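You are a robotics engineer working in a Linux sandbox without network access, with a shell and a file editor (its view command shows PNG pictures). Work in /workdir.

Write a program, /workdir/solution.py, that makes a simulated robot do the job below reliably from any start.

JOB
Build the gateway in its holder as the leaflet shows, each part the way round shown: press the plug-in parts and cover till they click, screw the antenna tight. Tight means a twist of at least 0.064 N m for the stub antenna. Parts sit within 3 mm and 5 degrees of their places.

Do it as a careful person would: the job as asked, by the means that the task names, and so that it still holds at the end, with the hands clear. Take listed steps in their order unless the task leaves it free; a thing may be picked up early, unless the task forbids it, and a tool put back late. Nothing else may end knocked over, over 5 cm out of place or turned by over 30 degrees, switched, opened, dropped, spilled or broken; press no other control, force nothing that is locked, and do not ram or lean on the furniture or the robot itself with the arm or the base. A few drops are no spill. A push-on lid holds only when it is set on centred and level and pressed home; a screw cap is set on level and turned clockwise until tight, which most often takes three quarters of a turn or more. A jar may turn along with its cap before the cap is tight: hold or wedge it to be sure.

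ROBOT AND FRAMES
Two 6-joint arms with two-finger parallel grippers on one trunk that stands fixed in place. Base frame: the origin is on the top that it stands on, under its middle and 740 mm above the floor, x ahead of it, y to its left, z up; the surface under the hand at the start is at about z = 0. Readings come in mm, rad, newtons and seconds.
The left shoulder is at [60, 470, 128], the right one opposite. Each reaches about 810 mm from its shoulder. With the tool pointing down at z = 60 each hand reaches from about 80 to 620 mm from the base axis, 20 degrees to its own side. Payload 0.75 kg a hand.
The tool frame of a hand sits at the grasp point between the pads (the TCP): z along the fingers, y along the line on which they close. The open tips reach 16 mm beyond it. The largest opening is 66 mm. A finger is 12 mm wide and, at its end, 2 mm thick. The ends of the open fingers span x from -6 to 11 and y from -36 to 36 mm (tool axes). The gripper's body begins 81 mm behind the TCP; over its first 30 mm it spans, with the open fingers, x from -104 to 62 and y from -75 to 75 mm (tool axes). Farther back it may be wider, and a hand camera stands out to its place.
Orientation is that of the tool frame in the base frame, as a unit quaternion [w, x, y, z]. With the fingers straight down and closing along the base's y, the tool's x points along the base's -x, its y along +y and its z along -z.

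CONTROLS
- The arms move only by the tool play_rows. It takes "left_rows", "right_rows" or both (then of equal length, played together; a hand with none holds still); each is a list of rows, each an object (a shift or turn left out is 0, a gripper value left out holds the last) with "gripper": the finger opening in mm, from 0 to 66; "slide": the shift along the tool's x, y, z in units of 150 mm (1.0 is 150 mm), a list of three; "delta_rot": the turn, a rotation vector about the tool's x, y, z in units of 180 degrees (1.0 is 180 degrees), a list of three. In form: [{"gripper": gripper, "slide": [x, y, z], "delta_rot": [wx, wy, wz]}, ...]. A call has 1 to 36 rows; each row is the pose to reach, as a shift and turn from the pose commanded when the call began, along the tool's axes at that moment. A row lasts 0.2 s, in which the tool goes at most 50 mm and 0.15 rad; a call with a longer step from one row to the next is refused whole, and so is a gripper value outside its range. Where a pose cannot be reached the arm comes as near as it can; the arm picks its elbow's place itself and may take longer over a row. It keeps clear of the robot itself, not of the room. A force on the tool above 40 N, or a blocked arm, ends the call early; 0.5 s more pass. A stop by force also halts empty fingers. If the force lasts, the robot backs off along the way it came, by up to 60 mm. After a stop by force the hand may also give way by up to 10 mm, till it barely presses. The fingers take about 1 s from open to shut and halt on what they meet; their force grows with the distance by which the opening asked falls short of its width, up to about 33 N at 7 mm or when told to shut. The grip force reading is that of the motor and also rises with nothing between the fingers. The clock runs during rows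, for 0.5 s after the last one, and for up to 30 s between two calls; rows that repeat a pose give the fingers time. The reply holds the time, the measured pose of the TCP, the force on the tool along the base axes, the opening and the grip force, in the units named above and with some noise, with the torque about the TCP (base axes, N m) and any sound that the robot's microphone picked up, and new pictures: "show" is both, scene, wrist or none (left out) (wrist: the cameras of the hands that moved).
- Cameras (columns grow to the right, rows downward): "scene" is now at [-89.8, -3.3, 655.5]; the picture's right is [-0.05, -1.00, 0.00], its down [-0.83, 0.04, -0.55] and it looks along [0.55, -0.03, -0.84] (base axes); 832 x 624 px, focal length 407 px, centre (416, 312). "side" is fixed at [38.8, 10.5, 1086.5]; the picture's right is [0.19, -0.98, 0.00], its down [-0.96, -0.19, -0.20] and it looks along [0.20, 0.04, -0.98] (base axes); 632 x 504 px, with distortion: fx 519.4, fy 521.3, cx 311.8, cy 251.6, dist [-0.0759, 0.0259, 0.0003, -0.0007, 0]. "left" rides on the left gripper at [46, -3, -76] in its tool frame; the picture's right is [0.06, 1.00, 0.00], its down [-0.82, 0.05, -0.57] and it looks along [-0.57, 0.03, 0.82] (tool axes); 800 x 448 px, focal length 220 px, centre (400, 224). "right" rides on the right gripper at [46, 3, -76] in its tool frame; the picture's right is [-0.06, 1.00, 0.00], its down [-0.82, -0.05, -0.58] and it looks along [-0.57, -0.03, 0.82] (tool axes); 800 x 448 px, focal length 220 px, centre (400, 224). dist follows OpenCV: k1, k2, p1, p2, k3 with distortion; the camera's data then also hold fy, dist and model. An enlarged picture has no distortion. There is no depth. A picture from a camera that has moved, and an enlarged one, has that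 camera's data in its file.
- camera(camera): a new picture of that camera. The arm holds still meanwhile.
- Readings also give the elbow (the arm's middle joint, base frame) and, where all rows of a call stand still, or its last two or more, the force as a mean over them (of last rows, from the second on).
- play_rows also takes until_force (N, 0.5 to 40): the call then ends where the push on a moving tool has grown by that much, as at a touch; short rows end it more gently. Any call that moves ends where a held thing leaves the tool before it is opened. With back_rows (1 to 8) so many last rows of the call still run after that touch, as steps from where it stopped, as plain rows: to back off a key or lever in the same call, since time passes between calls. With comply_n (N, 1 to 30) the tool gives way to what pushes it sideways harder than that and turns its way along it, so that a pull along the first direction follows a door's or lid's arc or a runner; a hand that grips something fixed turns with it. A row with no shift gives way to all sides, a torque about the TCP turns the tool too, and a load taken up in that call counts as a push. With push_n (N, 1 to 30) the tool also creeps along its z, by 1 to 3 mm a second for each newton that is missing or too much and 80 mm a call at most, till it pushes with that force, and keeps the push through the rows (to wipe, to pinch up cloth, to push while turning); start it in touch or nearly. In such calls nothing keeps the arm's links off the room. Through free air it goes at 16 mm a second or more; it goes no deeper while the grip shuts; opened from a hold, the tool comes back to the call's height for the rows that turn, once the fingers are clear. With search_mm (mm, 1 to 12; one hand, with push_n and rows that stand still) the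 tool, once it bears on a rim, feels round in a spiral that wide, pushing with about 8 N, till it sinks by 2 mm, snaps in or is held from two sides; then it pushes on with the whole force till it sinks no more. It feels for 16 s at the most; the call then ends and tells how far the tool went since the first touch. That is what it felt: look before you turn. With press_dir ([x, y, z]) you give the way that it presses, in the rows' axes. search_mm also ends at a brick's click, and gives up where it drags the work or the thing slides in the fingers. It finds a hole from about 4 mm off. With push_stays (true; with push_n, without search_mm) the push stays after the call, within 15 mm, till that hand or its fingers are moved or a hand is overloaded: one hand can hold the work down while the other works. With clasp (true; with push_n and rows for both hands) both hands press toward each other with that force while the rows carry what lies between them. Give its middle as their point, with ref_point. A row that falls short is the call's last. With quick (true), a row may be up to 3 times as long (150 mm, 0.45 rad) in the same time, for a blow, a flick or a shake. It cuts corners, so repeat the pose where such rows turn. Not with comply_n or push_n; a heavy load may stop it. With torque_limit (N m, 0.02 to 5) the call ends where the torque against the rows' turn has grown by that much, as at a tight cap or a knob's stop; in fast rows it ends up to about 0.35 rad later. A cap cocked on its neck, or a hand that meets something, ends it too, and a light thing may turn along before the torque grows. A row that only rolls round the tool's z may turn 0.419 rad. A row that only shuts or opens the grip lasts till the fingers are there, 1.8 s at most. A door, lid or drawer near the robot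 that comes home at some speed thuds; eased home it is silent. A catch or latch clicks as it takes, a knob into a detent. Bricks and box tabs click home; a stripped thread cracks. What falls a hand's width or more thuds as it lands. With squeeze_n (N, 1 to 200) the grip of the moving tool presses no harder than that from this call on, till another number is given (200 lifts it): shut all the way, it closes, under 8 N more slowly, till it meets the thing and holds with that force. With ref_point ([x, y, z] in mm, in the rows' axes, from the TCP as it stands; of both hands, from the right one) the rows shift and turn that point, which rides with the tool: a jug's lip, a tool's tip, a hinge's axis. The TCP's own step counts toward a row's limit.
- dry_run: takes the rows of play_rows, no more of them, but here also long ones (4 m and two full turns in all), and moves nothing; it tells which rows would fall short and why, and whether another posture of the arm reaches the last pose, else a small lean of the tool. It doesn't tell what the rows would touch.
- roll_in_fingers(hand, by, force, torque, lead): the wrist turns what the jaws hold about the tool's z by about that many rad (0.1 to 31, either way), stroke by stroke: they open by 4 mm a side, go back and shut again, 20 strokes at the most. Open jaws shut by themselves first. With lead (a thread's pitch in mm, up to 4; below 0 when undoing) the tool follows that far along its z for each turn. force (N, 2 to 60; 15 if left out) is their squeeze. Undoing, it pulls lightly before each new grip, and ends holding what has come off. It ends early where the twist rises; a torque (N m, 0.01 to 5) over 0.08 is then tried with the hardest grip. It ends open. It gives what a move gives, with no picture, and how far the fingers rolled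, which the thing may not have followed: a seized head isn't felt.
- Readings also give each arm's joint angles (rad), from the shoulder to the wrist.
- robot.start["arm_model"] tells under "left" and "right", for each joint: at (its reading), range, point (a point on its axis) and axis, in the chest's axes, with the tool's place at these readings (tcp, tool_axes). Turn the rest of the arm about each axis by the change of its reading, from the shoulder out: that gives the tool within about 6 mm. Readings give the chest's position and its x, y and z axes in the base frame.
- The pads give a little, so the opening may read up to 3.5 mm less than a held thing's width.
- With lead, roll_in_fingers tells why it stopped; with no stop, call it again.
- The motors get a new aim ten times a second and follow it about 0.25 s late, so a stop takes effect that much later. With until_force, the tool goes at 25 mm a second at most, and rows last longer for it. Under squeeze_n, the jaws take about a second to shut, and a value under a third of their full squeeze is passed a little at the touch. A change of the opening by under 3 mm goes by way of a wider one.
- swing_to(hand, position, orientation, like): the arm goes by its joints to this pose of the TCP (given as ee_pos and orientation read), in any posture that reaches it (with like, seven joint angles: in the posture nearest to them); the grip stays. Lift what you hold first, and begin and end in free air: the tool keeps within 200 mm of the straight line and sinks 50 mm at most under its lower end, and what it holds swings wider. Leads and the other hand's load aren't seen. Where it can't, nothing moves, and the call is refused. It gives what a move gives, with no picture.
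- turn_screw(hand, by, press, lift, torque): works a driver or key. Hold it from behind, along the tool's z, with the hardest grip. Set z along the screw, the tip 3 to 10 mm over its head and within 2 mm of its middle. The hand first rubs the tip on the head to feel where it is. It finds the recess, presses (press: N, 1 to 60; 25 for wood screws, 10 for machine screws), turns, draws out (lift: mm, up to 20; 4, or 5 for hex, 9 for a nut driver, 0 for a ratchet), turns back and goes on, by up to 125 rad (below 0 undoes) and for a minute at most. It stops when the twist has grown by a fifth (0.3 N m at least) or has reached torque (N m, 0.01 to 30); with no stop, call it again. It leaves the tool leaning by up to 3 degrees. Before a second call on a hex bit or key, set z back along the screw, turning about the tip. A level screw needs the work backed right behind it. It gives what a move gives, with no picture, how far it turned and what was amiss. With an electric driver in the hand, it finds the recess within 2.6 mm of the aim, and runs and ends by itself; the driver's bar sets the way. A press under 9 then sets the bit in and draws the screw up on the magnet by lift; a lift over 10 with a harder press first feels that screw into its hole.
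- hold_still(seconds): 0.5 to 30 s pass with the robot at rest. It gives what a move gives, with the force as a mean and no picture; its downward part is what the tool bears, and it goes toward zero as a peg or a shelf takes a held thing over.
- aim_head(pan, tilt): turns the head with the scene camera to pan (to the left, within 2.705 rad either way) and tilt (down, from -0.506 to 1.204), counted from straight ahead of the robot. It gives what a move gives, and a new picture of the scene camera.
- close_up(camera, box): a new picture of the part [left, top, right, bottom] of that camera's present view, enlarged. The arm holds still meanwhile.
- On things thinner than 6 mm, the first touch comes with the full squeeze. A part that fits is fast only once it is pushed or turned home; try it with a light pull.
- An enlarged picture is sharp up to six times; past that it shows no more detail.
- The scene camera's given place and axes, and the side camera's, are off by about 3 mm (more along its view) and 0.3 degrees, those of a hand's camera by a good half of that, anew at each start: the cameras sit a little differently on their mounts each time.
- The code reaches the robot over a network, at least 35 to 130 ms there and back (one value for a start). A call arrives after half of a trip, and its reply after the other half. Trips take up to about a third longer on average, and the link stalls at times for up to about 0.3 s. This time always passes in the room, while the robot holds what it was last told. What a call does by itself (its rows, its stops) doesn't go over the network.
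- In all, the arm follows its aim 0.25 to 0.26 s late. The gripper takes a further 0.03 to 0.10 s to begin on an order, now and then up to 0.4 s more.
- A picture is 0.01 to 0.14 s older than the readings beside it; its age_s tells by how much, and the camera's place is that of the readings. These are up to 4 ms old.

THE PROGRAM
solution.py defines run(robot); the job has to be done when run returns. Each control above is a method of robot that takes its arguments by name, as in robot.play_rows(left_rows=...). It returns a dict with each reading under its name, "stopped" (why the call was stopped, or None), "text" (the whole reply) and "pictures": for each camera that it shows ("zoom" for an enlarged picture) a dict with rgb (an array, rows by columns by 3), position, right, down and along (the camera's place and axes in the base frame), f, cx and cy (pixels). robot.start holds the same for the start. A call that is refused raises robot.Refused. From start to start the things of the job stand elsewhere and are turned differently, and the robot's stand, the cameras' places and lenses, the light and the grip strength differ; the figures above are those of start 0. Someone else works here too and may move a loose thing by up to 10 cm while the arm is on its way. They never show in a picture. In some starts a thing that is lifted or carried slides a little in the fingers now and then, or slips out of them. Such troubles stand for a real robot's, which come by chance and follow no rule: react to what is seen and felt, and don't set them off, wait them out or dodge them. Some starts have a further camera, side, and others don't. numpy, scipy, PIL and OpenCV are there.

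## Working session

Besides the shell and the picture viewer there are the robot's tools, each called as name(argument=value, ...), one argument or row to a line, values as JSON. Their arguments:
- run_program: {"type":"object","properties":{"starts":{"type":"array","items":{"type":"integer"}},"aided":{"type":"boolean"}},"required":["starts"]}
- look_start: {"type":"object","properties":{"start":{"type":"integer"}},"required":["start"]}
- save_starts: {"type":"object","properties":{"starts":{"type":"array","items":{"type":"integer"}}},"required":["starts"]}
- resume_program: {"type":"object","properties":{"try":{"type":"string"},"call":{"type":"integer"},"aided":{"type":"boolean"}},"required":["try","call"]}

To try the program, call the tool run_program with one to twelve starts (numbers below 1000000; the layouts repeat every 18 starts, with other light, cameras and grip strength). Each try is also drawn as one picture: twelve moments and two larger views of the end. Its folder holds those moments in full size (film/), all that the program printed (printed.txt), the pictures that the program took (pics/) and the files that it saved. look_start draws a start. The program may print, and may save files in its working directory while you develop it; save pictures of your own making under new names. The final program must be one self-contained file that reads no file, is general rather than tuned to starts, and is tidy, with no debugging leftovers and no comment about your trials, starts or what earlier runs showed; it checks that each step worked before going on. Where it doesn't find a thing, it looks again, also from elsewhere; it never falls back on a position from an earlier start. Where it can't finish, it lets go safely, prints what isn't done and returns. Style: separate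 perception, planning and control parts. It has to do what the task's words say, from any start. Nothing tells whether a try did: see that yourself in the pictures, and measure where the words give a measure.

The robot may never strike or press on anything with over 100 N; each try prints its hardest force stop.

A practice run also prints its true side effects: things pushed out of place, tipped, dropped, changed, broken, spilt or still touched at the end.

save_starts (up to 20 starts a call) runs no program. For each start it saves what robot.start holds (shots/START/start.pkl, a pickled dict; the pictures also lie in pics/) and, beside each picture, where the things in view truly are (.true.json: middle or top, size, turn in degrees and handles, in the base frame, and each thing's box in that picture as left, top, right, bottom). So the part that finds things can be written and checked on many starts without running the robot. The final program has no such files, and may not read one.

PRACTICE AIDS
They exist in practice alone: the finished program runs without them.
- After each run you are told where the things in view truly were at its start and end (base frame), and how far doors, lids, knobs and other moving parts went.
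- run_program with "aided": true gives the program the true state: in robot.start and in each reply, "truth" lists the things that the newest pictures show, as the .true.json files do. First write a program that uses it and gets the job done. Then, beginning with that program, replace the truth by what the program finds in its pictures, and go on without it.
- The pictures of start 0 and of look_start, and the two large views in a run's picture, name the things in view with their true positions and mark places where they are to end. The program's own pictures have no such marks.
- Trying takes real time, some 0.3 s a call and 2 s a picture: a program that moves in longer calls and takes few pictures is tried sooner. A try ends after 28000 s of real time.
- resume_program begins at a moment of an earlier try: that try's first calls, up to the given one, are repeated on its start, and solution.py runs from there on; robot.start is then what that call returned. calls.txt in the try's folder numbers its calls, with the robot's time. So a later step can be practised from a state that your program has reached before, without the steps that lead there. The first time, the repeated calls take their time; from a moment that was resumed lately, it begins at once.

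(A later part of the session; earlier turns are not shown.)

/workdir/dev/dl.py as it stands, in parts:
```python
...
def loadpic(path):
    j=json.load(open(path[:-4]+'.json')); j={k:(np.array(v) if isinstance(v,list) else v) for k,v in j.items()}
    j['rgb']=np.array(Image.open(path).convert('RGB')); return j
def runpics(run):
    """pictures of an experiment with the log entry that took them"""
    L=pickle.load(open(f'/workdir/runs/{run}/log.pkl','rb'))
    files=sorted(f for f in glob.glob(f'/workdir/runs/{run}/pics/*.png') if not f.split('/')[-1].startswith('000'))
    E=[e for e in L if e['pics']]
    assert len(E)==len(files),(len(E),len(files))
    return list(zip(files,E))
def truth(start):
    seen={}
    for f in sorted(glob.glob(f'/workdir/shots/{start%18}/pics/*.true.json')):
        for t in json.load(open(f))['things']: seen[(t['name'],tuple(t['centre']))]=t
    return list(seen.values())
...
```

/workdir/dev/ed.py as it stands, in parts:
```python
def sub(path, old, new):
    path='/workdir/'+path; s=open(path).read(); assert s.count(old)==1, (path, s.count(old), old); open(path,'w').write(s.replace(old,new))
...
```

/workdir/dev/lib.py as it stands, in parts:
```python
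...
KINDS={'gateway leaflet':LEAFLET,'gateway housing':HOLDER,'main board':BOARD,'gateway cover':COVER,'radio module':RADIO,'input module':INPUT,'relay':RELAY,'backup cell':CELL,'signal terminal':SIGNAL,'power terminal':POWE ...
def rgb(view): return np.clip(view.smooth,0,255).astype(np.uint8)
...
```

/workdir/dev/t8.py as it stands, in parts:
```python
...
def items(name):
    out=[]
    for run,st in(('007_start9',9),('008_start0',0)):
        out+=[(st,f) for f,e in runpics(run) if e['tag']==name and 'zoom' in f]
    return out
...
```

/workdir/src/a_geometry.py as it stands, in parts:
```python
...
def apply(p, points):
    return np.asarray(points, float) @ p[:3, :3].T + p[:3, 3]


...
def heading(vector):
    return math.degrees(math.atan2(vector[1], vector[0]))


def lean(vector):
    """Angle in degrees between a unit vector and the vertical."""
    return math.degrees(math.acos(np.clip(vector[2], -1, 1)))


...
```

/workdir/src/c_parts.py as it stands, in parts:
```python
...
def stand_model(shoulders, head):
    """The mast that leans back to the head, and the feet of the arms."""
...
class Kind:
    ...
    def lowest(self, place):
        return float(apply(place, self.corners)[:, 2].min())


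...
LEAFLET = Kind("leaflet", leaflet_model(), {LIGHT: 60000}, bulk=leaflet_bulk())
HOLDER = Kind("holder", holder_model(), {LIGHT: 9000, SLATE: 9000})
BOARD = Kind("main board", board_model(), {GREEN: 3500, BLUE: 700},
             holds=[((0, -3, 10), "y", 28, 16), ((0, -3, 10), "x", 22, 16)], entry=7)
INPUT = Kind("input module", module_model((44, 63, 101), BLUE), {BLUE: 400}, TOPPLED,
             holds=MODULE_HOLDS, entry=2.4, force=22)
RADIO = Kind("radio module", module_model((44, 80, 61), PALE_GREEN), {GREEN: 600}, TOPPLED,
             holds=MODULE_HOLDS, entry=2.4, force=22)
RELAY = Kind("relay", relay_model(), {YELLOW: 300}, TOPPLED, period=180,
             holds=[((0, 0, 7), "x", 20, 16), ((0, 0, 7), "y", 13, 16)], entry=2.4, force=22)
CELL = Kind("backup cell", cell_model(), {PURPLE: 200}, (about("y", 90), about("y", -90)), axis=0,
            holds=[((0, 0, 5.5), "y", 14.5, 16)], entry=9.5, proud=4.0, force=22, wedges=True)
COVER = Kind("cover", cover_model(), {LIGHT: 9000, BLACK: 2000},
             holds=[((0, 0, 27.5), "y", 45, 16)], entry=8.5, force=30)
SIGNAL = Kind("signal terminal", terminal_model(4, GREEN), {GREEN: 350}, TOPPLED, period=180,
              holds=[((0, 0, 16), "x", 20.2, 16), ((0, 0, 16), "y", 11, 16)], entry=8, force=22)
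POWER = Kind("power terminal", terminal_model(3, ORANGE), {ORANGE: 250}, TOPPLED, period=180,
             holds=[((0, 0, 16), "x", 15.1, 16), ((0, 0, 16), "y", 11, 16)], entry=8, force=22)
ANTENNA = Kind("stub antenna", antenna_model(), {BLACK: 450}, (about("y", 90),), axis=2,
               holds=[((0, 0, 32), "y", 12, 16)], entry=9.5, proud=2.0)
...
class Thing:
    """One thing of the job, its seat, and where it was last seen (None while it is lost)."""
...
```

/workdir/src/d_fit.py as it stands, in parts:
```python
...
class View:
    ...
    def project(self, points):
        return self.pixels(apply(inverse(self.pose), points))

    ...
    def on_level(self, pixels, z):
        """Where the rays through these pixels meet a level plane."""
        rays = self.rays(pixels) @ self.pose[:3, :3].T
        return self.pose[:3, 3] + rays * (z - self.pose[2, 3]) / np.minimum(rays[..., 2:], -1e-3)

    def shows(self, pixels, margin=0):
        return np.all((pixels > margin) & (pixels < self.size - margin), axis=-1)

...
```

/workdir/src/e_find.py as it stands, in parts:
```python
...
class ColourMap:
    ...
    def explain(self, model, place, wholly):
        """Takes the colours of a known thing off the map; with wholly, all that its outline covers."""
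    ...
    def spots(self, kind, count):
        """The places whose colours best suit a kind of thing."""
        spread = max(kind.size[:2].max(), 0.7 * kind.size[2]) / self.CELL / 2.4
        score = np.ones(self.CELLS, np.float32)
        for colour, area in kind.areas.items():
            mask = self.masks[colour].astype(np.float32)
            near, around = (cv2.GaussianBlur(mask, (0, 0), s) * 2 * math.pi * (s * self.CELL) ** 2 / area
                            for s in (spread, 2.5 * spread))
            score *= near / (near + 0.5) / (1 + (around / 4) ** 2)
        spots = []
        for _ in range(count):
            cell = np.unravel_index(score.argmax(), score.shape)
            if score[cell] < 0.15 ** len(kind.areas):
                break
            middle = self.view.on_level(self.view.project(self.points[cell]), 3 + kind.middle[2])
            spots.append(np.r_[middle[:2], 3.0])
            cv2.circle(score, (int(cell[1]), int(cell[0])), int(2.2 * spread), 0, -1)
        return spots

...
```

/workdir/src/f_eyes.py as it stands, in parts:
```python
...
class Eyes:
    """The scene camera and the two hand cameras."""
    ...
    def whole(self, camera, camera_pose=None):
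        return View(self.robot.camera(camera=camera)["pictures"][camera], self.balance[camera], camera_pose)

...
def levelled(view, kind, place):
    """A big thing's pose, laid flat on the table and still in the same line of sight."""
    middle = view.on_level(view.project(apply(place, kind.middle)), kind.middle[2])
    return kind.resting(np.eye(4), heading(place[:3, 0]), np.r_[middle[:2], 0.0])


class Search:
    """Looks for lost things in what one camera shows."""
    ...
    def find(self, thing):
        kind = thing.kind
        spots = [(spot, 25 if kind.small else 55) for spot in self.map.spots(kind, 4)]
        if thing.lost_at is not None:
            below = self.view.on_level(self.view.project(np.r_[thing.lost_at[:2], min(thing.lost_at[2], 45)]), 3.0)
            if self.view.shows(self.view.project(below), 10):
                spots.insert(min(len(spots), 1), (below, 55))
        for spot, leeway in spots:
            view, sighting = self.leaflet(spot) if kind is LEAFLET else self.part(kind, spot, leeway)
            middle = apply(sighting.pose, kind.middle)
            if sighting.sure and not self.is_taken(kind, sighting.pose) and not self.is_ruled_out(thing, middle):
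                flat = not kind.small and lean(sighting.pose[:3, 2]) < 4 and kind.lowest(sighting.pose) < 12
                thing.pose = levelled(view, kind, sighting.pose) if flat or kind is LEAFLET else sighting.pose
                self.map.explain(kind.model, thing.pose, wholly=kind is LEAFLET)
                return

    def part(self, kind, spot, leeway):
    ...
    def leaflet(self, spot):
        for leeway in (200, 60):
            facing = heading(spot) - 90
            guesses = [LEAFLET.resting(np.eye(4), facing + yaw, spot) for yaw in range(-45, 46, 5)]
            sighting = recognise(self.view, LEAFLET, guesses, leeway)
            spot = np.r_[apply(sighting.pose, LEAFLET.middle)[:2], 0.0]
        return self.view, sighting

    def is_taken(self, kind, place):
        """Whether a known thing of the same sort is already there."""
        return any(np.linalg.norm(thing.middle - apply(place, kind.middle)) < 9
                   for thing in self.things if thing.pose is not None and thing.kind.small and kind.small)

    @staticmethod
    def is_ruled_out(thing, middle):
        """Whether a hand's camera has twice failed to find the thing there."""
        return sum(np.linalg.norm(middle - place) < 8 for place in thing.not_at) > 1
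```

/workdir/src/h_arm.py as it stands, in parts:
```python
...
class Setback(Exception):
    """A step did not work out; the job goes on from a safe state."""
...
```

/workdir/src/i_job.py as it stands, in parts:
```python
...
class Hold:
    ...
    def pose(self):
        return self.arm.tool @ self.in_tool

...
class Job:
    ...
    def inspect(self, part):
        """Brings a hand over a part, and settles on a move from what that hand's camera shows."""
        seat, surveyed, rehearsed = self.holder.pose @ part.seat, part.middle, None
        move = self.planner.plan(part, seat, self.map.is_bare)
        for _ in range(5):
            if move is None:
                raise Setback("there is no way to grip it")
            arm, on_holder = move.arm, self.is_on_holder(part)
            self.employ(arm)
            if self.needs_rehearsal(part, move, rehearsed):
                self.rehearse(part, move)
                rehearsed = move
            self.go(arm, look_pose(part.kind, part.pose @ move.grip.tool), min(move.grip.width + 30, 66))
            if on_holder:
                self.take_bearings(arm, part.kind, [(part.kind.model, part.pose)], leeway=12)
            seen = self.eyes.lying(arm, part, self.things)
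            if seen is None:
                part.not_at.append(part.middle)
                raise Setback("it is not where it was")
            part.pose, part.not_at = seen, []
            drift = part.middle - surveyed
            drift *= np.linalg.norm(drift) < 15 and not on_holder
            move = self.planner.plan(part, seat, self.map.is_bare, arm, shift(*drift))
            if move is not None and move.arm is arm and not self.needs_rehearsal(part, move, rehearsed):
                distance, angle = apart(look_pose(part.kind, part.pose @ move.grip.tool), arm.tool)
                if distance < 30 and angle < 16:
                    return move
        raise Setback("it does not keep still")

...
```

```bash
cd /workdir && cat dev/probe.py
```

```text
# ---- development probe (not part of the final program) ----
import time as _time, re
from PIL import Image as _Image
np.set_printoptions(precision=1, suppress=True, linewidth=200)
_S = dict(n=0, job=None, t0=_time.time())
def _v(a, p=1): return '[' + ' '.join('%.*f' % (p, x) for x in a) + ']'
def _d(step): return _v(step[:3]) + _v(np.degrees(step[3:]))
def _now():
    j = _S['job']; return '%5.1f' % max(a.reply['time_s'] for a in j.arms) if j else ''
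def _say(*a): print(_now(), *a, flush=True)
def _over(view, m, T, others, name):
    e = Edges(view, m, T, others, 4); im = np.clip(view.smooth, 0, 255).astype(np.uint8)
    if len(e.points):
        u = view.project(apply(T, e.points)); f, s = e.search(T, 3); r, _ = e.misfit(T, f)
        for a, ss, rr in zip(u, s, r):
            cv2.circle(im, tuple(int(x) for x in np.round((a - .5) * 16)), 12, (0, 255, 255) if ss > .15 and abs(rr) < 1.5 else (255, 0, 255), -1, cv2.LINE_AA, 4)
    j = _S['job']; arm = min(j.arms, key=lambda a: np.linalg.norm(a.tool[:3, 3] - view.pose[:3, 3]))
    _S.setdefault('rec', []).append(dict(n=_S['n'] + 1, name=name, pic=_S['npic'], cam=view.pose, side=arm.side, balance=j.eyes.balance[arm.side], tool=arm.tool, gap=arm.gap, pose=T, prior=_S.pop('prior', None),
        things=[(t.pose, t.fitted) for t in j.things], hold=j.hold and (j.hold.kind.name, j.hold.in_tool), truth=_S['truth'], offsets=arm.offsets, joints=arm.joints))
    _pickle.dump(_S['rec'], open('rec.pkl', 'wb'))
    _S['n'] += 1; _Image.fromarray(im).save('o%03d_%s.jpg' % (_S['n'], name.replace(' ', '')), quality=88); return 'o%03d' % _S['n']
def _wrap(cls, name):
    def deco(f):
        old = getattr(cls, name); setattr(cls, name, lambda *a, **k: f(old, *a, **k))
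    return deco
@_wrap(Job, '__init__')
def _(old, s, robot): old(s, robot); _S['job'] = s
@_wrap(Eyes, 'from_hand')
def _(old, s, *a, **k): r = old(s, *a, **k); _S['view'] = r; return r
@_wrap(Eyes, 'lying')
def _(old, s, arm, thing, things):
    p0 = _S['prior'] = thing.pose; r = old(s, arm, thing, things); v, f = _S['view']
    _say(' lying', _over(v, thing.kind.model, p0 if r is None else r, f, 'lying' + thing.kind.name), 'LOST' if r is None else _v(apply(r, thing.kind.middle) - apply(p0, thing.kind.middle)) + ' turn %.0f lean %.1f low %.1f' % (apart(r, p0)[1], lean(r[:3, 2]), thing.kind.lowest(r))); return r
@_wrap(Eyes, 'held')
def _(old, s, arm, kind, in_tool):
    _S['prior'] = arm.tool @ in_tool; r = old(s, arm, kind, in_tool); v, f = _S['view']
    _say(' held', _over(v, kind.model, r.pose, f, 'held' + kind.name), '%.2f' % r.score, _d(difference(inverse(arm.tool) @ r.pose, in_tool)), 'gap', arm.gap, _true(kind, r.pose)); return r
@_wrap(Eyes, 'fixed')
def _(old, s, arm, kind, place, load=(), leeway=0):
    _S['prior'] = place; r = old(s, arm, kind, place, load, leeway); v, f = _S['view']
    tip = apply(arm.tool, FINGERTIP); step = difference(r.pose, place); step[:3] = apply(r.pose @ inverse(place), tip) - tip
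    _say(' fixed', _over(v, kind.model, r.pose, f + list(load), 'fixed'), '%.2f n%.0f' % (r.score, r.support), _d(step), 'doubt', _v(r.doubt(), 2)); return r
@_wrap(Arm, 'settle')
def _(old, s, tool, *a, **k):
    n = _S.get('plays', 0); _S['it'] = it = []; q0, c0 = s.joints, s.command; old(s, tool, *a, **k); _S['it'] = None; _say(' settle x%d' % (_S['plays'] - n), _d(difference(s.tool, tool)))
    _S.setdefault('settles', []).append(dict(t=_now(), side=s.side, goal=s.goal, q0=q0, c0=c0, it=it, tol=a[1], J=s.chain.jacobian(s.goal, FINGERTIP), hold=_S['job'].hold is not None)); _pickle.dump(_S['settles'], open('settles.pkl', 'wb'))
@_wrap(Arm, 'play')
def _(old, s, commands, *a, **k):
    _S['plays'] = _S.get('plays', 0) + 1
    r = old(s, commands, *a, **k)
    if _S.get('it') is not None: _S['it'].append((np.array(commands), s.joints))
    return r
@_wrap(Planner, 'plan')
def _(old, s, part, *a, **k):
    t = _time.process_time(); m = old(s, part, *a, **k)
    _say('plan', part.kind.name, _v(part.pose[:3, 3], 0), None if m is None else '%s w%.0f open%.0f tilt%.0f %s cost %.1f' % (m.arm.side, m.grip.width, m.opening, lean(-m.grip.tool[:3, 2]), 'seat' if m.final else 'STAGE' + _v(m.target[:3, 3], 0), m.cost), '%.1fs' % (_time.process_time() - t)); return m
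import pickle as _pickle
class _Spy:
    def __init__(s, robot, start=None, n=0): s._r = robot; s.start = start or robot.start; s.Refused = robot.Refused; _S['calls'] = n; _S['truth'] = s.start.get('truth'); _S['start'] = s.start
    def __getattr__(s, name):
        def f(**k):
            r = getattr(s._r, name)(**k); _S['calls'] += 1
            if r.get('pictures'): _S['truth'] = r.get('truth'); _S['npic'] = _S.get('npic', 0) + 1
            for l in r['text'].split('\n'):
                if not re.match(r'(time_s|left_|right_|chest|head|(left|right) joints allow|truth|stops so far|\[|\{)', l) and l.strip() and name not in ('camera', 'close_up'): _say('  text:', l[:260])
            return r
        return f
_NAMES = {'cover': 'gateway cover'}
def _true(kind, place):
    """truth of the nearest such thing, against an estimate, both relative to the housing"""
    j = _S['job']; H = [t for t in _S['start'].get('truth') or [] if t['name'] == 'gateway housing']
    T = [t for t in _S['truth'] or [] if t['name'] == _NAMES.get(kind.name, kind.name)]
    if not T or not H: return ''
    H = shift(H[0]['centre'][0] + 1, H[0]['centre'][1], 0) @ about('z', H[0]['yaw'])
    c = apply(H @ inverse(j.holder.pose) @ place, kind.corners); mid = (c.min(0) + c.max(0)) / 2
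    t = min(T, key=lambda t: np.linalg.norm(t['centre'] - mid))
    return 'TRUE-est %s yaw %s tilt %s foot %s' % (_v(t['centre'] - mid), t['yaw'], t['tilt'], t['foot_top_z'][0])
def _save(j):
    st = dict(start=_S['start'], calls=_S['calls'], things=[(t.pose, t.fitted) for t in j.things], snapped=[t.snapped for t in j.things], mounts=j.eyes.mounts, map=j.map,
              arms=[{k: v for k, v in a.__dict__.items() if k not in ('robot', 'chain')} for a in j.arms], working=[a.side for a in j.working])
    st['map'] = j.map.bare; st['start'] = {**st['start'], 'pictures': {n: {**p, 'rgb': p['rgb']} for n, p in st['start']['pictures'].items()}}
    _pickle.dump(st, open('state_%03d.pkl' % _S['calls'], 'wb')); _say('STATE', _S['calls'])
def _load(robot, path):
    st = _pickle.load(open(path, 'rb')); j = Job(_Spy(robot, st['start'], st['calls']))
    for t, (p, f) in zip(j.things, st['things']): t.pose, t.fitted = p, f
    for t, f in zip(j.things, st['snapped']): t.snapped = f
    for a, d in zip(j.arms, st['arms']): a.__dict__.update(d)
    j.eyes.mounts = st['mounts']; j.working = {a for a in j.arms if a.side in st['working']}
    j.map = ColourMap(View(st['start']['pictures']['scene'])); j.map.bare = st['map']; return j
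@_wrap(Job, 'advance')
def _(old, s, part): _save(s); return old(s, part)
_run = run
def run(robot): _run(_Spy(robot))
@_wrap(Job, 'grip')
def _(old, s, part, move):
    r = old(s, part, move); _say(' gripped off by', _v((r.in_tool - inverse(move.grip.tool))[:3, 3]), 'gap', move.arm.gap); return r
def _show(tag):
    j = _S['job']; h = j.hold
    if h: _say(' ' + tag, _d(difference(h.pose, h.move.target)), 'F', _v(h.arm.force), 'click' if h.arm.clicked else '-')
@_wrap(Arm, 'bear')
def _(old, s, tool, point, force, radius=0): old(s, tool, point, force, radius); _show('bear %.0f r%.1f' % (force, radius))
@_wrap(Arm, 'centre')
def _(old, s, *a, **k):
    n = _S['plays']; old(s, *a, **k)
    if _S['plays'] > n: _show('centre x%d' % (_S['plays'] - n))
@_wrap(Arm, 'descend')
def _(old, s, tool, **k): old(s, tool, **k); _say(' descend', _d(difference(s.tool, tool)), 'aim %.1f' % (s.tool_at(s.goal)[2, 3] - tool[2, 3]), 'F', _v(s.force), 'click' if s.clicked else '-')
@_wrap(Planner, 'allows')
def _(old, s, arm, tool, part):
    r = old(s, arm, tool, part); room = s.room(part)
    if not r: _say(' NOT ALLOWED', is_upright(tool), arm.reaches(arm.aim(tool)), room.clearance(GRIPPER_BULK, tool), room.clearance(finger_bulk(round(arm.gap + 2)), tool, -3.0))
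    return r
@_wrap(Job, 'take_bearings')
def _(old, s, arm, *a, **k):
    o = arm.offsets; old(s, arm, *a, **k)
    if arm.offsets is o: _say(' BEARING REJECTED')
@_wrap(Job, 'check')
def _(old, s, arm, part): old(s, arm, part); _say('CHECK', part.kind.name, part.fitted, _true(part.kind, part.pose))
@_wrap(Arm, 'twist')
def _(old, s, a): r = old(s, a); _say(' twist %.3f' % r, 'F', _v(s.force), 'squeeze', s.reply[s.side + '_finger_force'], 'gap', s.gap); return r
@_wrap(Job, 'survey')
def _(old, s, *a):
    old(s, *a); _say('SURVEY', ' | '.join('%s %s' % (t.kind.name[:7], 'MISSING' if t.pose is None else _v(apply(t.pose, t.kind.middle), 0) + (' lean%.0f' % lean(t.pose[:3, 2]) if lean(t.pose[:3, 2]) > 8 else '')) for t in s.things[2:] if not t.fitted))
@_wrap(Eyes, 'again')
def _(old, s, arm, kind, place, others=()):
    _S['prior'] = place; r = old(s, arm, kind, place, others); v, f = _S['view']
    _say(' again', _over(v, kind.model, r.pose, f + list(others), 'again' + kind.name), '%.2f' % r.score, _d(difference(r.pose, place)), _true(kind, r.pose) if r.pose[2, 3] > 14 else ''); return r
```

```bash
cd /workdir && cat dev/lib.py dev/f8.py dev/p1.py && ls shots | head -30 && cat runs/034_start2/printed.txt | grep -aE "SURVEY|Setback" | cut -c1-260
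```

```text
import sys; sys.path.insert(0,'/workdir/dev')
from dl import *
import time
for f in sorted(glob.glob('/workdir/src/*.py')): exec(compile(open(f).read(),f,'exec'))
KINDS={'gateway leaflet':LEAFLET,'gateway housing':HOLDER,'main board':BOARD,'gateway cover':COVER,'radio module':RADIO,'input module':INPUT,'relay':RELAY,'backup cell':CELL,'signal terminal':SIGNAL,'power terminal':POWER,'stub antenna':ANTENNA}
def rgb(view): return np.clip(view.smooth,0,255).astype(np.uint8)
def overlay(view,m,T,others=(),scale=1,crop=False,spacing=3,im=None,text=None):
    e=Edges(view,m,T,others,spacing); im=rgb(view) if im is None else im
    if scale!=1: im=cv2.resize(im,None,fx=scale,fy=scale,interpolation=cv2.INTER_CUBIC)
    if len(e.points)==0: return im
    u=view.project(apply(T,e.points)); f,s=e.search(T,3); r,_=e.misfit(T,f)
    for a,ss,rr in zip(u,s,r):
        cv2.circle(im,tuple(np.round((a*scale-.5)*16).astype(int)),8,(0,255,255) if ss>.15 and abs(rr)<1.5 else (255,0,255),-1,cv2.LINE_AA,4)
    if crop:
        lo=np.maximum((u.min(0)-15)*scale,0).astype(int); hi=((u.max(0)+15)*scale).astype(int); im=im[lo[1]:hi[1],lo[0]:hi[0]].copy()
    if text: cv2.putText(im,text,(2,11),0,.4,(255,255,255),1,cv2.LINE_AA)
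    return im
def tile(ims,out,W=1600):
    rows=[];cur=[];w=0
    for im in ims:
        if w+im.shape[1]>W and cur: rows.append(cur);cur=[];w=0
        cur.append(im); w+=im.shape[1]
    rows.append(cur); H=sum(max(i.shape[0] for i in r) for r in rows)
    S=np.zeros((H,max(sum(i.shape[1] for i in r) for r in rows),3),np.uint8); y=0
    for r in rows:
        x=0
        for im in r: S[y:y+im.shape[0],x:x+im.shape[1]]=im; x+=im.shape[1]
        y+=max(i.shape[0] for i in r)
    Image.fromarray(S).save(out)
from lib import *
import sys
ims=[]
class Fake:
    def __init__(s,n):
        run=glob.glob(f'/workdir/runs/01[12]_start{n}')[0].split('/')[-1]
        s.P=[loadpic(f) for f,e in runpics(run)]; s.start={'pictures':{'scene':s.P[0]}}; s.n=0
    def camera(s,camera): return {'pictures':{'scene':s.P[0]}}
    def close_up(s,camera,box):
        s.n+=1; F=s.P[0]; c=np.array([box[0]+box[2],box[1]+box[3]])/2; k=832/(box[2]-box[0])
        for z in s.P[1:]:
            kk=z['f']/F['f']; cz=(np.array([416,312])-(z['cx'],z['cy']))/kk+(416,312)
            if np.linalg.norm(cz-c)*kk<170 and .6<kk/k<1.6: return {'pictures':{'zoom':z}}
        z=dict(F); z['rgb']=cv2.resize(F['rgb'][box[1]:box[3],box[0]:box[2]],(832,624),interpolation=cv2.INTER_CUBIC); z['f']=F['f']*k; z['cx']=(416-box[0])*k; z['cy']=(312-box[1])*k
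        return {'pictures':{'zoom':z}}
for s in [int(a) for a in sys.argv[1:]] or range(9):
    R=Fake(s); eyes=Eyes(R); V=eyes.whole('scene'); t0=time.time()
    things=[Thing(k) for k in (LEAFLET,HOLDER,BOARD,COVER,ANTENNA,INPUT,RADIO,RELAY,RELAY,CELL,SIGNAL,POWER)]
    stand=stand_model([(60,470,128),(60,-470,128)],V.pose[:3,3])
    S=Search([V],lambda p:eyes.close_up('scene',p),things,[(stand,np.eye(4))]); tr=truth(s); o=[]; im=rgb(V)
    for th in things:
        S.find(th)
        if th.pose is None: o.append(th.kind.name+' MISSING'); continue
        m=apply(th.pose,th.kind.middle) if th.kind is not LEAFLET else th.pose[:3,3]
        t=min([t for t in tr if KINDS.get(t['name']) is th.kind],key=lambda t:np.linalg.norm(m-t['centre'])); d=np.linalg.norm((m-t['centre'])[:2]); k=th.kind
        dy=(heading(th.pose[:3,0])-t["yaw"]+k.period/2)%k.period-k.period/2
        if d>8 or (k is not ANTENNA and abs(dy)>3) or abs(lean(th.pose[:3,2])-t['tilt'])>4: o.append('%s %s yaw %.0f tilt %.0f/%d'%(k.name,(m-t['centre']).round(),dy,lean(th.pose[:3,2]),t['tilt']))
        im=overlay(V,k.model,th.pose,im=im)
    im=overlay(V,stand,np.eye(4),im=im)
    print(s,'%.1fs'%(time.time()-t0),R.n,'zooms',o); ims.append(im)
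tile(ims[:4],'/workdir/view/a.png',1700)
from lib import *
import sys
class Rb: pass
def setup(s):
    rb=Rb(); rb.start=pickle.load(open(f'/workdir/shots/{s}/start.pkl','rb')); j=Job(rb); tr=truth(s); used=[]
    for th in j.things:
        t=[t for t in tr if KINDS.get(t['name']) is th.kind and t not in used][0]; used.append(t); k=th.kind
        c=np.array(t['centre'],float); c[2]=t['foot_top_z'][0] if k is not HOLDER else 0
        th.pose=k.resting(about('x',90) if t['tilt']>60 else np.eye(4),t['yaw'],c) if k is not LEAFLET else shift(*c[:2],0)@about('z',t['yaw'])
    mat=[t for t in tr if t['name']=='kitting mat'][0]
    def bare(spot,r):
        l=apply(inverse(shift(*mat['centre'])@about('z',mat['yaw'])),spot)
        return np.abs(l[:2]).max()>110+r and j.planner.room().clearance(Bulk(_disc(r),8),shift(*spot),-30)>0
    return j,bare
def _disc(r):
    m=Model(); m.prism(circle(0,0,2*r),0,10,None); return m
if __name__=='__main__':
  for s in [int(a) for a in sys.argv[1:]] or range(18):
    j,bare=setup(s); o=[]; t0=time.time()
    if s==0:
        for a in j.arms: print(apart(a.tool,a.reading),a.joints,a.chain.upper,a.chain.fore,a.chain.hand)
    for p in j.parts:
        for i in range(4):
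            m=j.planner.plan(p,j.holder.pose@p.seat,bare)
            if m is None: o.append(p.kind.name[:5]+' NONE'); break
            o.append('%s %s%.0f/%.0f%s c%.0f'%(p.kind.name[:4] if p.kind.small else p.kind.name[-5:],m.arm.side[0],m.grip.width,lean(-m.grip.tool[:3,2]),'' if m.final else ' STAGE',m.cost)); p.pose=m.target
            if m.final: break
        p.pose=j.holder.pose@p.seat; p.fitted=True
    print(s,'%.0fs'%(time.time()-t0),' | '.join(o),flush=True)
0
1
10
11
12
13
14
15
16
17
2
3
4
5
6
7
8
9
 10.0 SURVEY main bo [236 183 16] | input m [270 -354 12] | radio m [429 -220 12] | relay [341 -529 7] | relay [129 -215 5] | backup  [255 -222 10] | cover [438 201 19] | signal  [414 -55 15] | power t [331 -472 15] | stub an [435 -372 32]
Setback with the relay: it is not where it was
161.0 SURVEY relay [259 -474 6] | relay [129 -215 5] | backup  [255 -222 10] | cover [438 201 19] | signal  [414 -55 15] | power t [331 -472 15] | stub an [766 226 11] lean87
Setback with the stub antenna: there is no way to grip it
482.2 SURVEY stub an [766 226 11] lean87
Setback with the stub antenna: there is no way to grip it
482.2 SURVEY stub an [766 226 11] lean87
Setback with the stub antenna: there is no way to grip it
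482.2 SURVEY stub an [766 226 11] lean87
Setback with the stub antenna: there is no way to grip it
482.2 SURVEY stub an [766 226 11] lean88
Setback with the stub antenna: there is no way to grip it
482.2 SURVEY stub an [435 -372 32]
```

```bash
cd /workdir && ls runs && cat > dev/f8.py <<'EOF'
from lib import *
import sys
ims=[]
class Fake:
    def __init__(s,n):
        run=glob.glob(f'/workdir/runs/01[12]_start{n}')[0].split('/')[-1]
        s.P=[loadpic(f) for f,e in runpics(run)]; s.start={'pictures':{'scene':s.P[0]}}; s.n=0
    def camera(s,camera): return {'pictures':{'scene':s.P[0]}}
    def close_up(s,camera,box):
        s.n+=1; F=s.P[0]; c=np.array([box[0]+box[2],box[1]+box[3]])/2; k=832/(box[2]-box[0])
        for z in s.P[1:]:
            kk=z['f']/F['f']; cz=(np.array([416,312])-(z['cx'],z['cy']))/kk+(416,312)
            if np.linalg.norm(cz-c)*kk<170 and .6<kk/k<1.6: return {'pictures':{'zoom':z}}
        z=dict(F); z['rgb']=cv2.resize(F['rgb'][box[1]:box[3],box[0]:box[2]],(832,624),interpolation=cv2.INTER_CUBIC); z['f']=F['f']*k; z['cx']=(416-box[0])*k; z['cy']=(312-box[1])*k
        return {'pictures':{'zoom':z}}
log=[]
old=Search.part
def part(s,kind,spot,leeway):
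    v,g=old(s,kind,spot,leeway); log.append((kind,g)); return v,g
Search.part=part
for s in [int(a) for a in sys.argv[1:]] or range(18):
    R=Fake(s); eyes=Eyes(R); V=eyes.whole('scene'); t0=time.time(); log.clear()
    things=[Thing(k) for k in (LEAFLET,HOLDER,BOARD,COVER,ANTENNA,INPUT,RADIO,RELAY,RELAY,CELL,SIGNAL,POWER)]
    stand=stand_model([(60,470,128),(60,-470,128)],V.pose[:3,3])
    S=Search(V,lambda p:eyes.close_up('scene',p),things,[(stand,np.eye(4))]); tr=truth(s); o=[]; im=rgb(V)
    for th in things:
        S.find(th)
        if th.pose is None: o.append(th.kind.name+' MISSING'); continue
        m=apply(th.pose,th.kind.middle) if th.kind is not LEAFLET else th.pose[:3,3]
        t=min([t for t in tr if KINDS.get(t['name']) is th.kind],key=lambda t:np.linalg.norm(m-t['centre'])); d=np.linalg.norm((m-t['centre'])[:2]); k=th.kind
        dy=(heading(th.pose[:3,0])-t["yaw"]+k.period/2)%k.period-k.period/2
        if d>8 or (k is not ANTENNA and abs(dy)>3) or abs(lean(th.pose[:3,2])-t['tilt'])>4: o.append('%s %s yaw %.0f tilt %.0f/%d'%(k.name,(m-t['centre']).round(),dy,lean(th.pose[:3,2]),t['tilt']))
    print(s,'%.1fs'%(time.time()-t0),R.n,'zooms',o,flush=True)
    print('   ',' | '.join('%s %.2f %.2f'%(k.name[:4],g.edges,g.fill) for k,g in log),flush=True)
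EOF
cd dev && nproc && (for a in "0 1 2 3 4" "5 6 7 8" "9 10 11 12 13" "14 15 16 17"; do python3 f8.py $a > /tmp/f8_${a%% *}.txt 2>&1 & done; wait); cat /tmp/f8_0.txt /tmp/f8_5.txt /tmp/f8_9.txt /tmp/f8_14.txt
```

```text
002_start7
003_start0
004_start0
004_start7
005_start0
006_start0
006_start11
007_start9
008_start0
009_start0
010_start0
011_start0
011_start1
011_start2
011_start3
011_start4
011_start5
011_start6
011_start7
011_start8
012_start0
013_start0
014_start0
015_start0
016_start0
017_start0
018_start0
019_start0
020_start0
021_start0
022_start0
023_start0
024_start0
025_start0
026_start0
027_start0
028_start0
029_start0
030_start0
031_start1
031_start2
031_start3
032_start0
033_start3
034_start1
034_start2
035_start1
2
0 9.0s 11 zooms ['leaflet [   7.   -5. -133.] yaw -1 tilt 0/0', 'backup cell [-4. -6.  1.] yaw -2 tilt 5/0', 'signal terminal [ 0. -5. -4.] yaw -23 tilt 106/0']
    hold 0.81 0.58 | main 0.88 0.47 | cove 0.81 0.47 | stub 0.96 0.61 | inpu 0.84 0.44 | radi 0.85 0.58 | rela 0.92 0.51 | rela 0.86 0.48 | back 0.89 0.72 | sign 0.74 0.67 | powe 0.88 0.45
1 8.9s 12 zooms ['leaflet [   6.    6. -133.] yaw 1 tilt 0/0', 'cover [-4.  8.  0.] yaw 1 tilt 0/0']
    hold 0.87 0.56 | main 0.82 0.60 | cove 0.88 0.51 | stub 0.29 0.40 | stub 0.98 0.63 | inpu 0.82 0.46 | radi 0.87 0.57 | rela 0.89 0.67 | rela 0.92 0.42 | back 0.88 0.59 | sign 0.96 0.69 | powe 0.89 0.46
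2 9.1s 12 zooms ['leaflet [  21.    1. -133.] yaw 0 tilt 0/0', 'signal terminal [ 8.  2. -3.] yaw 18 tilt 103/0']
    hold 0.88 0.56 | main 0.86 0.57 | cove 0.86 0.50 | stub 0.39 0.32 | stub 0.98 0.56 | inpu 0.82 0.46 | radi 0.83 0.57 | rela 0.91 0.43 | rela 0.93 0.39 | back 0.94 0.84 | sign 0.75 0.64 | powe 0.97 0.34
3 9.7s 13 zooms ['leaflet [  22.   -1. -133.] yaw 1 tilt 0/0', 'stub antenna [ 8. -6. -3.] yaw -82 tilt 0/0']
    hold 0.87 0.56 | main 0.83 0.42 | cove 0.87 0.49 | stub 0.43 0.46 | stub 0.97 0.58 | inpu 0.85 0.31 | radi 0.29 -0.03 | radi 0.82 0.56 | rela 0.89 0.57 | rela 0.92 0.42 | back 0.94 0.68 | sign 0.94 0.67 | powe 0.88 0.64
4 9.2s 15 zooms ['leaflet [  15.    2. -133.] yaw 1 tilt 0/0', 'relay MISSING', 'power terminal [-1.  3.  2.] yaw 19 tilt 91/90']
    hold 0.85 0.57 | main 0.86 0.30 | cove 0.80 0.45 | stub 0.29 0.41 | stub 0.96 0.61 | inpu 0.86 0.49 | radi 0.81 0.52 | rela 0.93 0.51 | rela 0.45 0.67 | rela 0.45 0.67 | rela 0.45 0.67 | rela 0.45 0.67 | back 0.98 0.70 | sign 0.81 0.45 | powe 0.89 0.58
5 9.1s 11 zooms ['leaflet [  10.    1. -133.] yaw 0 tilt 0/0']
    hold 0.84 0.57 | main 0.79 0.32 | cove 0.84 0.44 | stub 0.97 0.60 | inpu 0.78 0.47 | radi 0.87 0.63 | rela 0.92 0.51 | rela 0.89 0.52 | back 0.94 0.72 | sign 0.90 0.74 | powe 0.91 0.66
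6 8.7s 11 zooms ['leaflet [  23.    1. -133.] yaw -1 tilt 0/0', 'holder [ 9.  3. -4.] yaw -0 tilt 0/0', 'main board [6. 8. 0.] yaw 0 tilt 0/0', 'cover [8. 5. 0.] yaw -0 tilt 0/0', 'stub antenna [10. -4. -4.] yaw -91 tilt 1/0']
    hold 0.87 0.56 | main 0.87 0.57 | cove 0.85 0.47 | stub 0.97 0.62 | inpu 0.84 0.45 | radi 0.86 0.57 | rela 0.94 0.61 | rela 0.92 0.49 | back 0.94 0.69 | sign 0.96 0.73 | powe 0.97 0.42
7 9.9s 12 zooms ['leaflet [  13.    5. -133.] yaw -1 tilt 0/0', 'cover [6. 6. 0.] yaw 0 tilt 0/0', 'backup cell [ 6.  2. -2.] yaw 95 tilt 52/18', 'power terminal [ 8.  2. -3.] yaw -0 tilt 1/0']
    hold 0.86 0.55 | main 0.83 0.38 | cove 0.86 0.47 | stub 0.97 0.60 | inpu 0.84 0.20 | radi 0.17 -0.09 | radi 0.90 0.50 | rela 0.90 0.65 | rela 0.92 0.56 | back 0.96 0.30 | sign 0.92 0.73 | powe 0.94 0.58
8 8.7s 11 zooms ['leaflet [  15.    6. -133.] yaw -1 tilt 0/0']
    hold 0.83 0.57 | main 0.85 0.51 | cove 0.80 0.45 | stub 0.96 0.60 | inpu 0.80 0.45 | radi 0.74 0.51 | rela 0.93 0.60 | rela 0.91 0.34 | back 0.90 0.66 | sign 0.96 0.66 | powe 0.95 0.71
Traceback (most recent call last):
  File "/workdir/dev/f8.py", line 22, in <module>
    R=Fake(s); eyes=Eyes(R); V=eyes.whole('scene'); t0=time.time(); log.clear()
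  File "/workdir/dev/f8.py", line 6, in __init__
    run=glob.glob(f'/workdir/runs/01[12]_start{n}')[0].split('/')[-1]
        ~~~~~~~~~~~~~~~~~~~~~~~~~~~~~~~~~~~~~~~~~~~^^^
IndexError: list index out of range
Traceback (most recent call last):
  File "/workdir/dev/f8.py", line 22, in <module>
    R=Fake(s); eyes=Eyes(R); V=eyes.whole('scene'); t0=time.time(); log.clear()
  File "/workdir/dev/f8.py", line 6, in __init__
    run=glob.glob(f'/workdir/runs/01[12]_start{n}')[0].split('/')[-1]
        ~~~~~~~~~~~~~~~~~~~~~~~~~~~~~~~~~~~~~~~~~~~^^^
IndexError: list index out of range
```

```bash
cd /workdir && python3 - <<'EOF'
import sys; sys.path.insert(0,'/workdir/dev')
from ed import *
print(open('dev/ed.py').read())
sub('src/f_eyes.py','''        kind = thing.kind
        spots = [(spot, 25 if kind.small else 55) for spot in self.map.spots(kind, 4)]
        if thing.lost_at is not None:
            below = self.view.on_level(self.view.project(np.r_[thing.lost_at[:2], min(thing.lost_at[2], 45)]), 3.0)
            if self.view.shows(self.view.project(below), 10):
                spots.insert(min(len(spots), 1), (below, 55))
        for spot, leeway in spots:
            view, sighting = self.leaflet(spot) if kind is LEAFLET else self.part(kind, spot, leeway)
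            middle = apply(sighting.pose, kind.middle)
            if sighting.sure and not self.is_taken(kind, sighting.pose) and not self.is_ruled_out(thing, middle):
                flat = not kind.small and lean(sighting.pose[:3, 2]) < 4 and kind.lowest(sighting.pose) < 12
                thing.pose = levelled(view, kind, sighting.pose) if flat or kind is LEAFLET else sighting.pose
                self.map.explain(kind.model, thing.pose, wholly=kind is LEAFLET)
                return
''','''        """Sets a thing's pose from the best sighting at the likely spots, if there is a sure one."""
        kind, best = thing.kind, 0.0
        spots = [(spot, 25 if kind.small else 55) for spot in self.map.spots(kind, 4)]
        if thing.lost_at is not None:
            below = self.view.on_level(self.view.project(np.r_[thing.lost_at[:2], min(thing.lost_at[2], 45)]), 3.0)
            if self.view.shows(self.view.project(below), 10):
                spots.insert(min(len(spots), 1), (below, 55))
        found = None
        for spot, leeway in spots:
            view, sighting = self.leaflet(spot) if kind is LEAFLET else self.part(kind, spot, leeway)
            if sighting.sure and sighting.edges > best and self.is_credible(thing, sighting.pose):
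                flat = not kind.small and lean(sighting.pose[:3, 2]) < 4 and kind.lowest(sighting.pose) < 12
                found = levelled(view, kind, sighting.pose) if flat or kind is LEAFLET else sighting.pose
                best = sighting.edges
            if best > 0.78 or (found is not None and kind is LEAFLET):
                break
        if found is not None:
            thing.pose = found
            self.map.explain(kind.model, found, wholly=kind is LEAFLET)
''')
sub('src/f_eyes.py','''    @staticmethod
    def is_ruled_out(thing, middle):
        """Whether a hand's camera has twice failed to find the thing there."""
        return sum(np.linalg.norm(middle - place) < 8 for place in thing.not_at) > 1
''','''    def is_credible(self, thing, place):
        """Whether a thing can be there: nothing else is, and it has not twice been sought there in vain."""
        middle = apply(place, thing.kind.middle)
        return not self.is_taken(thing.kind, place) and sum(np.linalg.norm(middle - p) < 8 for p in thing.not_at) < 2
''')
sub('src/e_find.py','''        score = np.ones(self.CELLS, np.float32)
''','''        score = (np.linalg.norm(self.points, axis=-1) < (math.inf if kind is LEAFLET else 720)).astype(np.float32)
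''')
sub('src/i_job.py','''            if move is None:
                raise Setback("there is no way to grip it")
''','''            if move is None:
                part.not_at.append(part.middle)
                raise Setback("there is no way to grip it")
''')
EOF
cd dev && python3 - <<'EOF'
from lib import *
import collections
R=collections.defaultdict(list)
for s in range(18):
    for t in truth(s):
        if t['name'] in KINDS: R[t['name']].append(t['centre'])
for k,v in R.items():
    v=np.array(v,float); r=np.linalg.norm(v[:,:2],axis=1); sh=np.minimum(np.linalg.norm(v[:,:2]-(60,470),axis=1),np.linalg.norm(v[:,:2]-(60,-470),axis=1))
    print(k,v.min(0),v.max(0),'r',r.min().round(),r.max().round(),'sh',sh.min().round(),sh.max().round())
EOF
```

```text
def sub(path, old, new):
    path='/workdir/'+path; s=open(path).read(); assert s.count(old)==1, (path, s.count(old), old); open(path,'w').write(s.replace(old,new))
def between(path, a, b, new):
    path='/workdir/'+path; s=open(path).read(); i=s.index(a); j=s.index(b,i) if b else len(s); open(path,'w').write(s[:i]+new+s[j:])

main board [ 27. 110.  16.] [298. 297.  16.] r 126.0 368.0 sh 173.0 381.0
radio module [  27. -423.    7.] [609. -78.  13.] r 106.0 680.0 sh 193.0 585.0
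input module [  43. -501.    7.] [512.   6.  15.] r 191.0 588.0 sh 154.0 555.0
relay [  16. -528.    7.] [621. 179.  15.] r 120.0 699.0 sh 130.0 582.0
backup cell [  73. -470.    7.] [616. 140.  13.] r 75.0 690.0 sh 198.0 619.0
gateway cover [227. 154.  19.] [486. 411.  19.] r 360.0 599.0 sh 254.0 470.0
signal terminal [  40. -382.    6.] [533.  57.  19.] r 75.0 561.0 sh 274.0 623.0
power terminal [  80. -474.    6.] [472. -12.  21.] r 173.0 578.0 sh 173.0 594.0
stub antenna [ 242. -436.   35.] [ 450. -228.   35.] r 355.0 610.0 sh 266.0 430.0
gateway housing [229. -50.  16.] [329. 100.  16.] r 229.0 333.0 sh 430.0 519.0
gateway leaflet [527. -97. 133.] [671. 161. 133.] r 531.0 671.0 sh 602.0 763.0
```

```bash
cd /workdir && python3 - <<'EOF'
import sys; sys.path.insert(0,'/workdir/dev')
from ed import *
sub('src/e_find.py','''        score = (np.linalg.norm(self.points, axis=-1) < (math.inf if kind is LEAFLET else 720)).astype(np.float32)
''','''        score = np.ones(self.CELLS, np.float32)
''')
sub('src/f_eyes.py','''        kind, best = thing.kind, 0.0
''','''        kind, found, best = thing.kind, None, 0.0
''')
sub('src/f_eyes.py','''        found = None
        for spot, leeway in spots:''','''        for spot, leeway in spots:''')
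EOF
dev/mk.sh probe
```

```text
built
```

run_program(
  starts=[4,5],
  aided=true,
)

```text
start 4: the program ran to its end; ended at 469 s after 327 calls; force stops 0; side effects: none; picture: runs/036_start4/film.png
truly, at the start (base frame, mm): main board middle [61.0, 110.0, 16.0], turned -172.0 degrees; radio module middle [346.0, -386.0, 7.0], turned -26.0 degrees; input module middle [63.0, -316.0, 11.0], turned -167.0 degrees; relay middle [69.0, -107.0, 14.0], turned 54.0 degrees; relay middle [360.0, 116.0, 8.0], turned -94.0 degrees; backup cell middle [363.0, 9.0, 7.0], turned -84.0 degrees; gateway cover middle [301.0, 302.0, 19.0], turned -132.0 degrees; signal terminal middle [73.0, 18.0, 13.0], turned 87.0 degrees; power terminal middle [149.0, -322.0, 8.0], turned 95.0 degrees; stub antenna middle [242.0, -260.0, 35.0], turned -86.0 degrees; gateway housing middle [229.0, 50.0, 16.0], turned -90.0 degrees; gateway leaflet middle [550.0, 60.0, 133.0], turned -79.0 degrees; kitting mat middle [162.0, -190.0, 8.0], turned -86.0 degrees
truly, at the end (base frame, mm): main board middle [230.0, 49.0, 33.0], turned -90.0 degrees; radio module middle [346.0, -386.0, 7.0], turned -26.0 degrees; input module middle [63.0, -316.0, 11.0], turned -167.0 degrees; relay middle [69.0, -107.0, 14.0], turned 54.0 degrees; relay middle [360.0, 116.0, 8.0], turned -94.0 degrees; backup cell middle [363.0, 9.0, 7.0], turned -84.0 degrees; gateway cover middle [301.0, 302.0, 19.0], turned -132.0 degrees; signal terminal middle [73.0, 18.0, 13.0], turned 87.0 degrees; power terminal middle [149.0, -322.0, 8.0], turned 95.0 degrees; stub antenna middle [242.0, -260.0, 35.0], turned -86.0 degrees; kitting mat middle [162.0, -190.0, 8.0], turned -86.0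 degrees
] | power t [148 -319 10] lean91 | stub an [244 -259 31]
361.5 STATE 264
361.5 plan input module [63 -315 0] right w22 open28 tilt30 STAGE[315 -280 0] cost 11.0 1.1s
375.8  fixed o021 0.76 n537 [-0.1 -0.2 0.3][-0.1 0.1 0.0] doubt [0.21 0.24]
375.8   text: right hand out of reach, approached as far as the arm can: row 16 (row 16: the arm would meet the robot's body; short by 13.0 mm and 0.035 rad)
Setback with the input module: the right arm was stopped: out of reach
387.6 SURVEY input m [64 -316 7] lean13 | radio m [345 -384 8] | relay [362 118 8] | relay [71 -105 10] | backup  [363 12 10] | cover [304 305 19] | signal  [73 21 14] | power t [148 -319 10] lean91 | stub an [244 -259 32]
387.6 STATE 282
387.6 plan input module [63 -315 0] right w22 open28 tilt30 STAGE[315 -280 0] cost 11.0 1.2s
402.4  fixed o022 0.77 n544 [0.2 0.1 -0.2][-0.1 -0.0 -0.0] doubt [0.21 0.24]
402.4   text: right hand out of reach, approached as far as the arm can: row 16 (row 16: the arm would meet the robot's body; short by 11.0 mm and 0.035 rad)
Setback with the input module: the right arm was stopped: out of reach
414.7 SURVEY input m [64 -316 7] lean13 | radio m [345 -384 8] | relay [362 118 8] | relay [71 -105 10] | backup  [363 12 10] | cover [304 305 19] | signal  [73 21 15] | power t [148 -320 9] lean91 | stub an [244 -259 32]
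414.7 STATE 301
414.7 plan input module [63 -315 0] right w22 open28 tilt30 STAGE[315 -280 0] cost 11.0 1.3s
430.1  fixed o023 0.78 n539 [-0.3 0.3 -0.0][0.0 0.0 -0.0] doubt [0.21 0.24]
430.1   text: right hand out of reach, approached as far as the arm can: row 16 (row 16: the arm would meet the robot's body; short by 12.0 mm and 0.035 rad)
Setback with the input module: the right arm was stopped: out of reach
442.0 SURVEY input m [64 -316 7] lean13 | radio m [345 -384 8] | relay [362 118 8] | relay [71 -105 10] | backup  [362 12 10] | cover [304 305 19] | signal  [73 21 15] | power t [148 -320 9] lean91 | stub an [244 -259 32]
442.0 STATE 320
442.0 plan input module [63 -315 0] right w22 open28 tilt30 STAGE[315 -280 0] cost 11.0 1.2s
456.8  fixed o024 0.78 n544 [0.1 -0.1 -0.3][0.1 0.0 0.1] doubt [0.21 0.24]
456.8   text: right hand out of reach, approached as far as the arm can: row 16 (row 16: the arm would meet the robot's body; short by 13.0 mm and 0.035 rad)
Setback with the input module: the right arm was stopped: out of reach
Not fitted: input module, radio module, relay, relay, backup cell, cover, signal terminal, power terminal, stub antenna

start 5: the program ran to its end; ended at 1342 s after 808 calls; force stops 0; side effects: none; picture: runs/036_start5/film.png
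truly, at the start (base frame, mm): main board middle [27.0, 151.0, 16.0], turned 74.0 degrees; radio module middle [170.0, -311.0, 13.0], turned 71.0 degrees; input module middle [270.0, -106.0, 11.0], turned -13.0 degrees; relay middle [285.0, -407.0, 8.0], turned 62.0 degrees; relay middle [385.0, 97.0, 8.0], turned -94.0 degrees; backup cell middle [355.0, 15.0, 7.0], turned -54.0 degrees; gateway cover middle [324.0, 260.0, 19.0], turned 131.0 degrees; signal terminal middle [40.0, -144.0, 13.0], turned 129.0 degrees; power terminal middle [317.0, -233.0, 21.0], turned 124.0 degrees; stub antenna middle [316.0, -306.0, 35.0], turned -92.0 degrees; gateway leaflet middle [527.0, -65.0, 133.0], turned -90.0 degrees; gateway housing middle [229.0, 50.0, 16.0], turned -90.0 degrees; kitting mat middle [243.0, -228.0, 8.0], turned -92.0 degrees
truly, at the end (base frame, mm): main board middle [230.0, 49.0, 33.0], turned -90.0 degrees; radio module middle [227.0, 96.0, 27.0], turned -90.0 degrees; input module middle [227.0, 2.0, 27.0], turned -90.0 degrees; relay middle [259.0, 57.0, 28.0], turned -90.0 degrees; relay middle [385.0, 97.0, 8.0], turned -94.0 degrees; backup cell middle [355.0, 15.0, 7.0], turned -54.0 degrees; gateway cover middle [324.0, 260.0, 19.0], turned 131.0 degrees; signal terminal middle [40.0, -144.0, 13.0], turned 129.0 degrees; power terminal middle [317.0, -233.0, 21.0], turned 124.0 degrees; stub antenna middle [316.0, -306.0, 35.0], turned -92.0 degrees; kitting mat middle [243.0, -228.0, 8.0], turned -92.0 degrees
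0.1] doubt [0.21 0.23]
666.9 SURVEY relay MISSING | backup  [351 17 9] | cover [322 263 19] | signal  [37 -144 14] | power t [318 -233 16] | stub an [316 -307 32]
666.9 STATE 406
Setback with the relay: it was not found
698.3  fixed o043 0.76 n487 [0.1 -0.4 0.0][-0.1 0.1 -0.1] doubt [0.21 0.23]
751.8 SURVEY relay MISSING | backup  [351 16 9] | cover [322 263 19] | signal  [37 -144 14] | power t [318 -234 16] | stub an [316 -307 31]
751.8 STATE 456
Setback with the relay: it was not found
781.2  fixed o044 0.75 n487 [-0.1 0.2 0.1][0.1 -0.1 0.1] doubt [0.21 0.23]
833.4 SURVEY relay MISSING | backup  [351 16 9] | cover [322 263 19] | signal  [37 -144 13] | power t [318 -234 16] | stub an [316 -306 32]
833.4 STATE 506
Setback with the relay: it was not found
862.9  fixed o045 0.76 n494 [0.1 0.0 -0.1][-0.0 0.1 -0.1] doubt [0.21 0.23]
916.3 SURVEY relay MISSING | backup  [352 17 8] | cover [322 263 19] | signal  [37 -144 14] | power t [318 -234 16] | stub an [316 -306 32]
916.3 STATE 556
Setback with the relay: it was not found
947.1  fixed o046 0.75 n490 [-0.1 0.1 0.1][0.0 -0.1 0.0] doubt [0.21 0.23]
1000.3 SURVEY relay MISSING | backup  [352 17 8] | cover [322 263 19] | signal  [37 -144 14] | power t [318 -233 16] | stub an [316 -307 31]
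1000.3 STATE 606
Setback with the relay: it was not found
1030.6  fixed o047 0.77 n492 [0.1 -0.1 -0.1][-0.2 0.0 -0.1] doubt [0.21 0.23]
1083.9 SURVEY relay MISSING | backup  [351 16 9] | cover [322 263 19] | signal  [37 -144 13] | power t [318 -234 16] | stub an [317 -307 31]
1083.9 STATE 656
Setback with the relay: it was not found
1115.0  fixed o048 0.76 n486 [0.0 0.1 0.1][0.1 -0.1 0.1] doubt [0.21 0.23]
1169.0 SURVEY relay MISSING | backup  [351 17 9] | cover [322 263 19] | signal  [37 -144 14] | power t [318 -234 16] | stub an [316 -307 32]
1169.0 STATE 706
Setback with the relay: it was not found
1198.6  fixed o049 0.76 n483 [0.0 -0.1 0.2][-0.1 -0.0 -0.1] doubt [0.21 0.23]
1251.5 SURVEY relay MISSING | backup  [351 17 9] | cover [322 263 19] | signal  [37 -144 13] | power t [318 -233 16] | stub an [316 -306 32]
1251.5 STATE 756
Setback with the relay: it was not found
1282.0  fixed o050 0.77 n492 [0.0 -0.2 -0.3][0.3 0.1 0.1] doubt [0.21 0.23]
1336.0 SURVEY relay MISSING | backup  [352 17 8] | cover [322 263 19] | signal  [37 -144 14] | power t [318 -233 16] | stub an [317 -307 31]
1336.0 STATE 806
Setback with the relay: it was not found
Not fitted: relay, backup cell, cover, signal terminal, power terminal, stub antenna
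```

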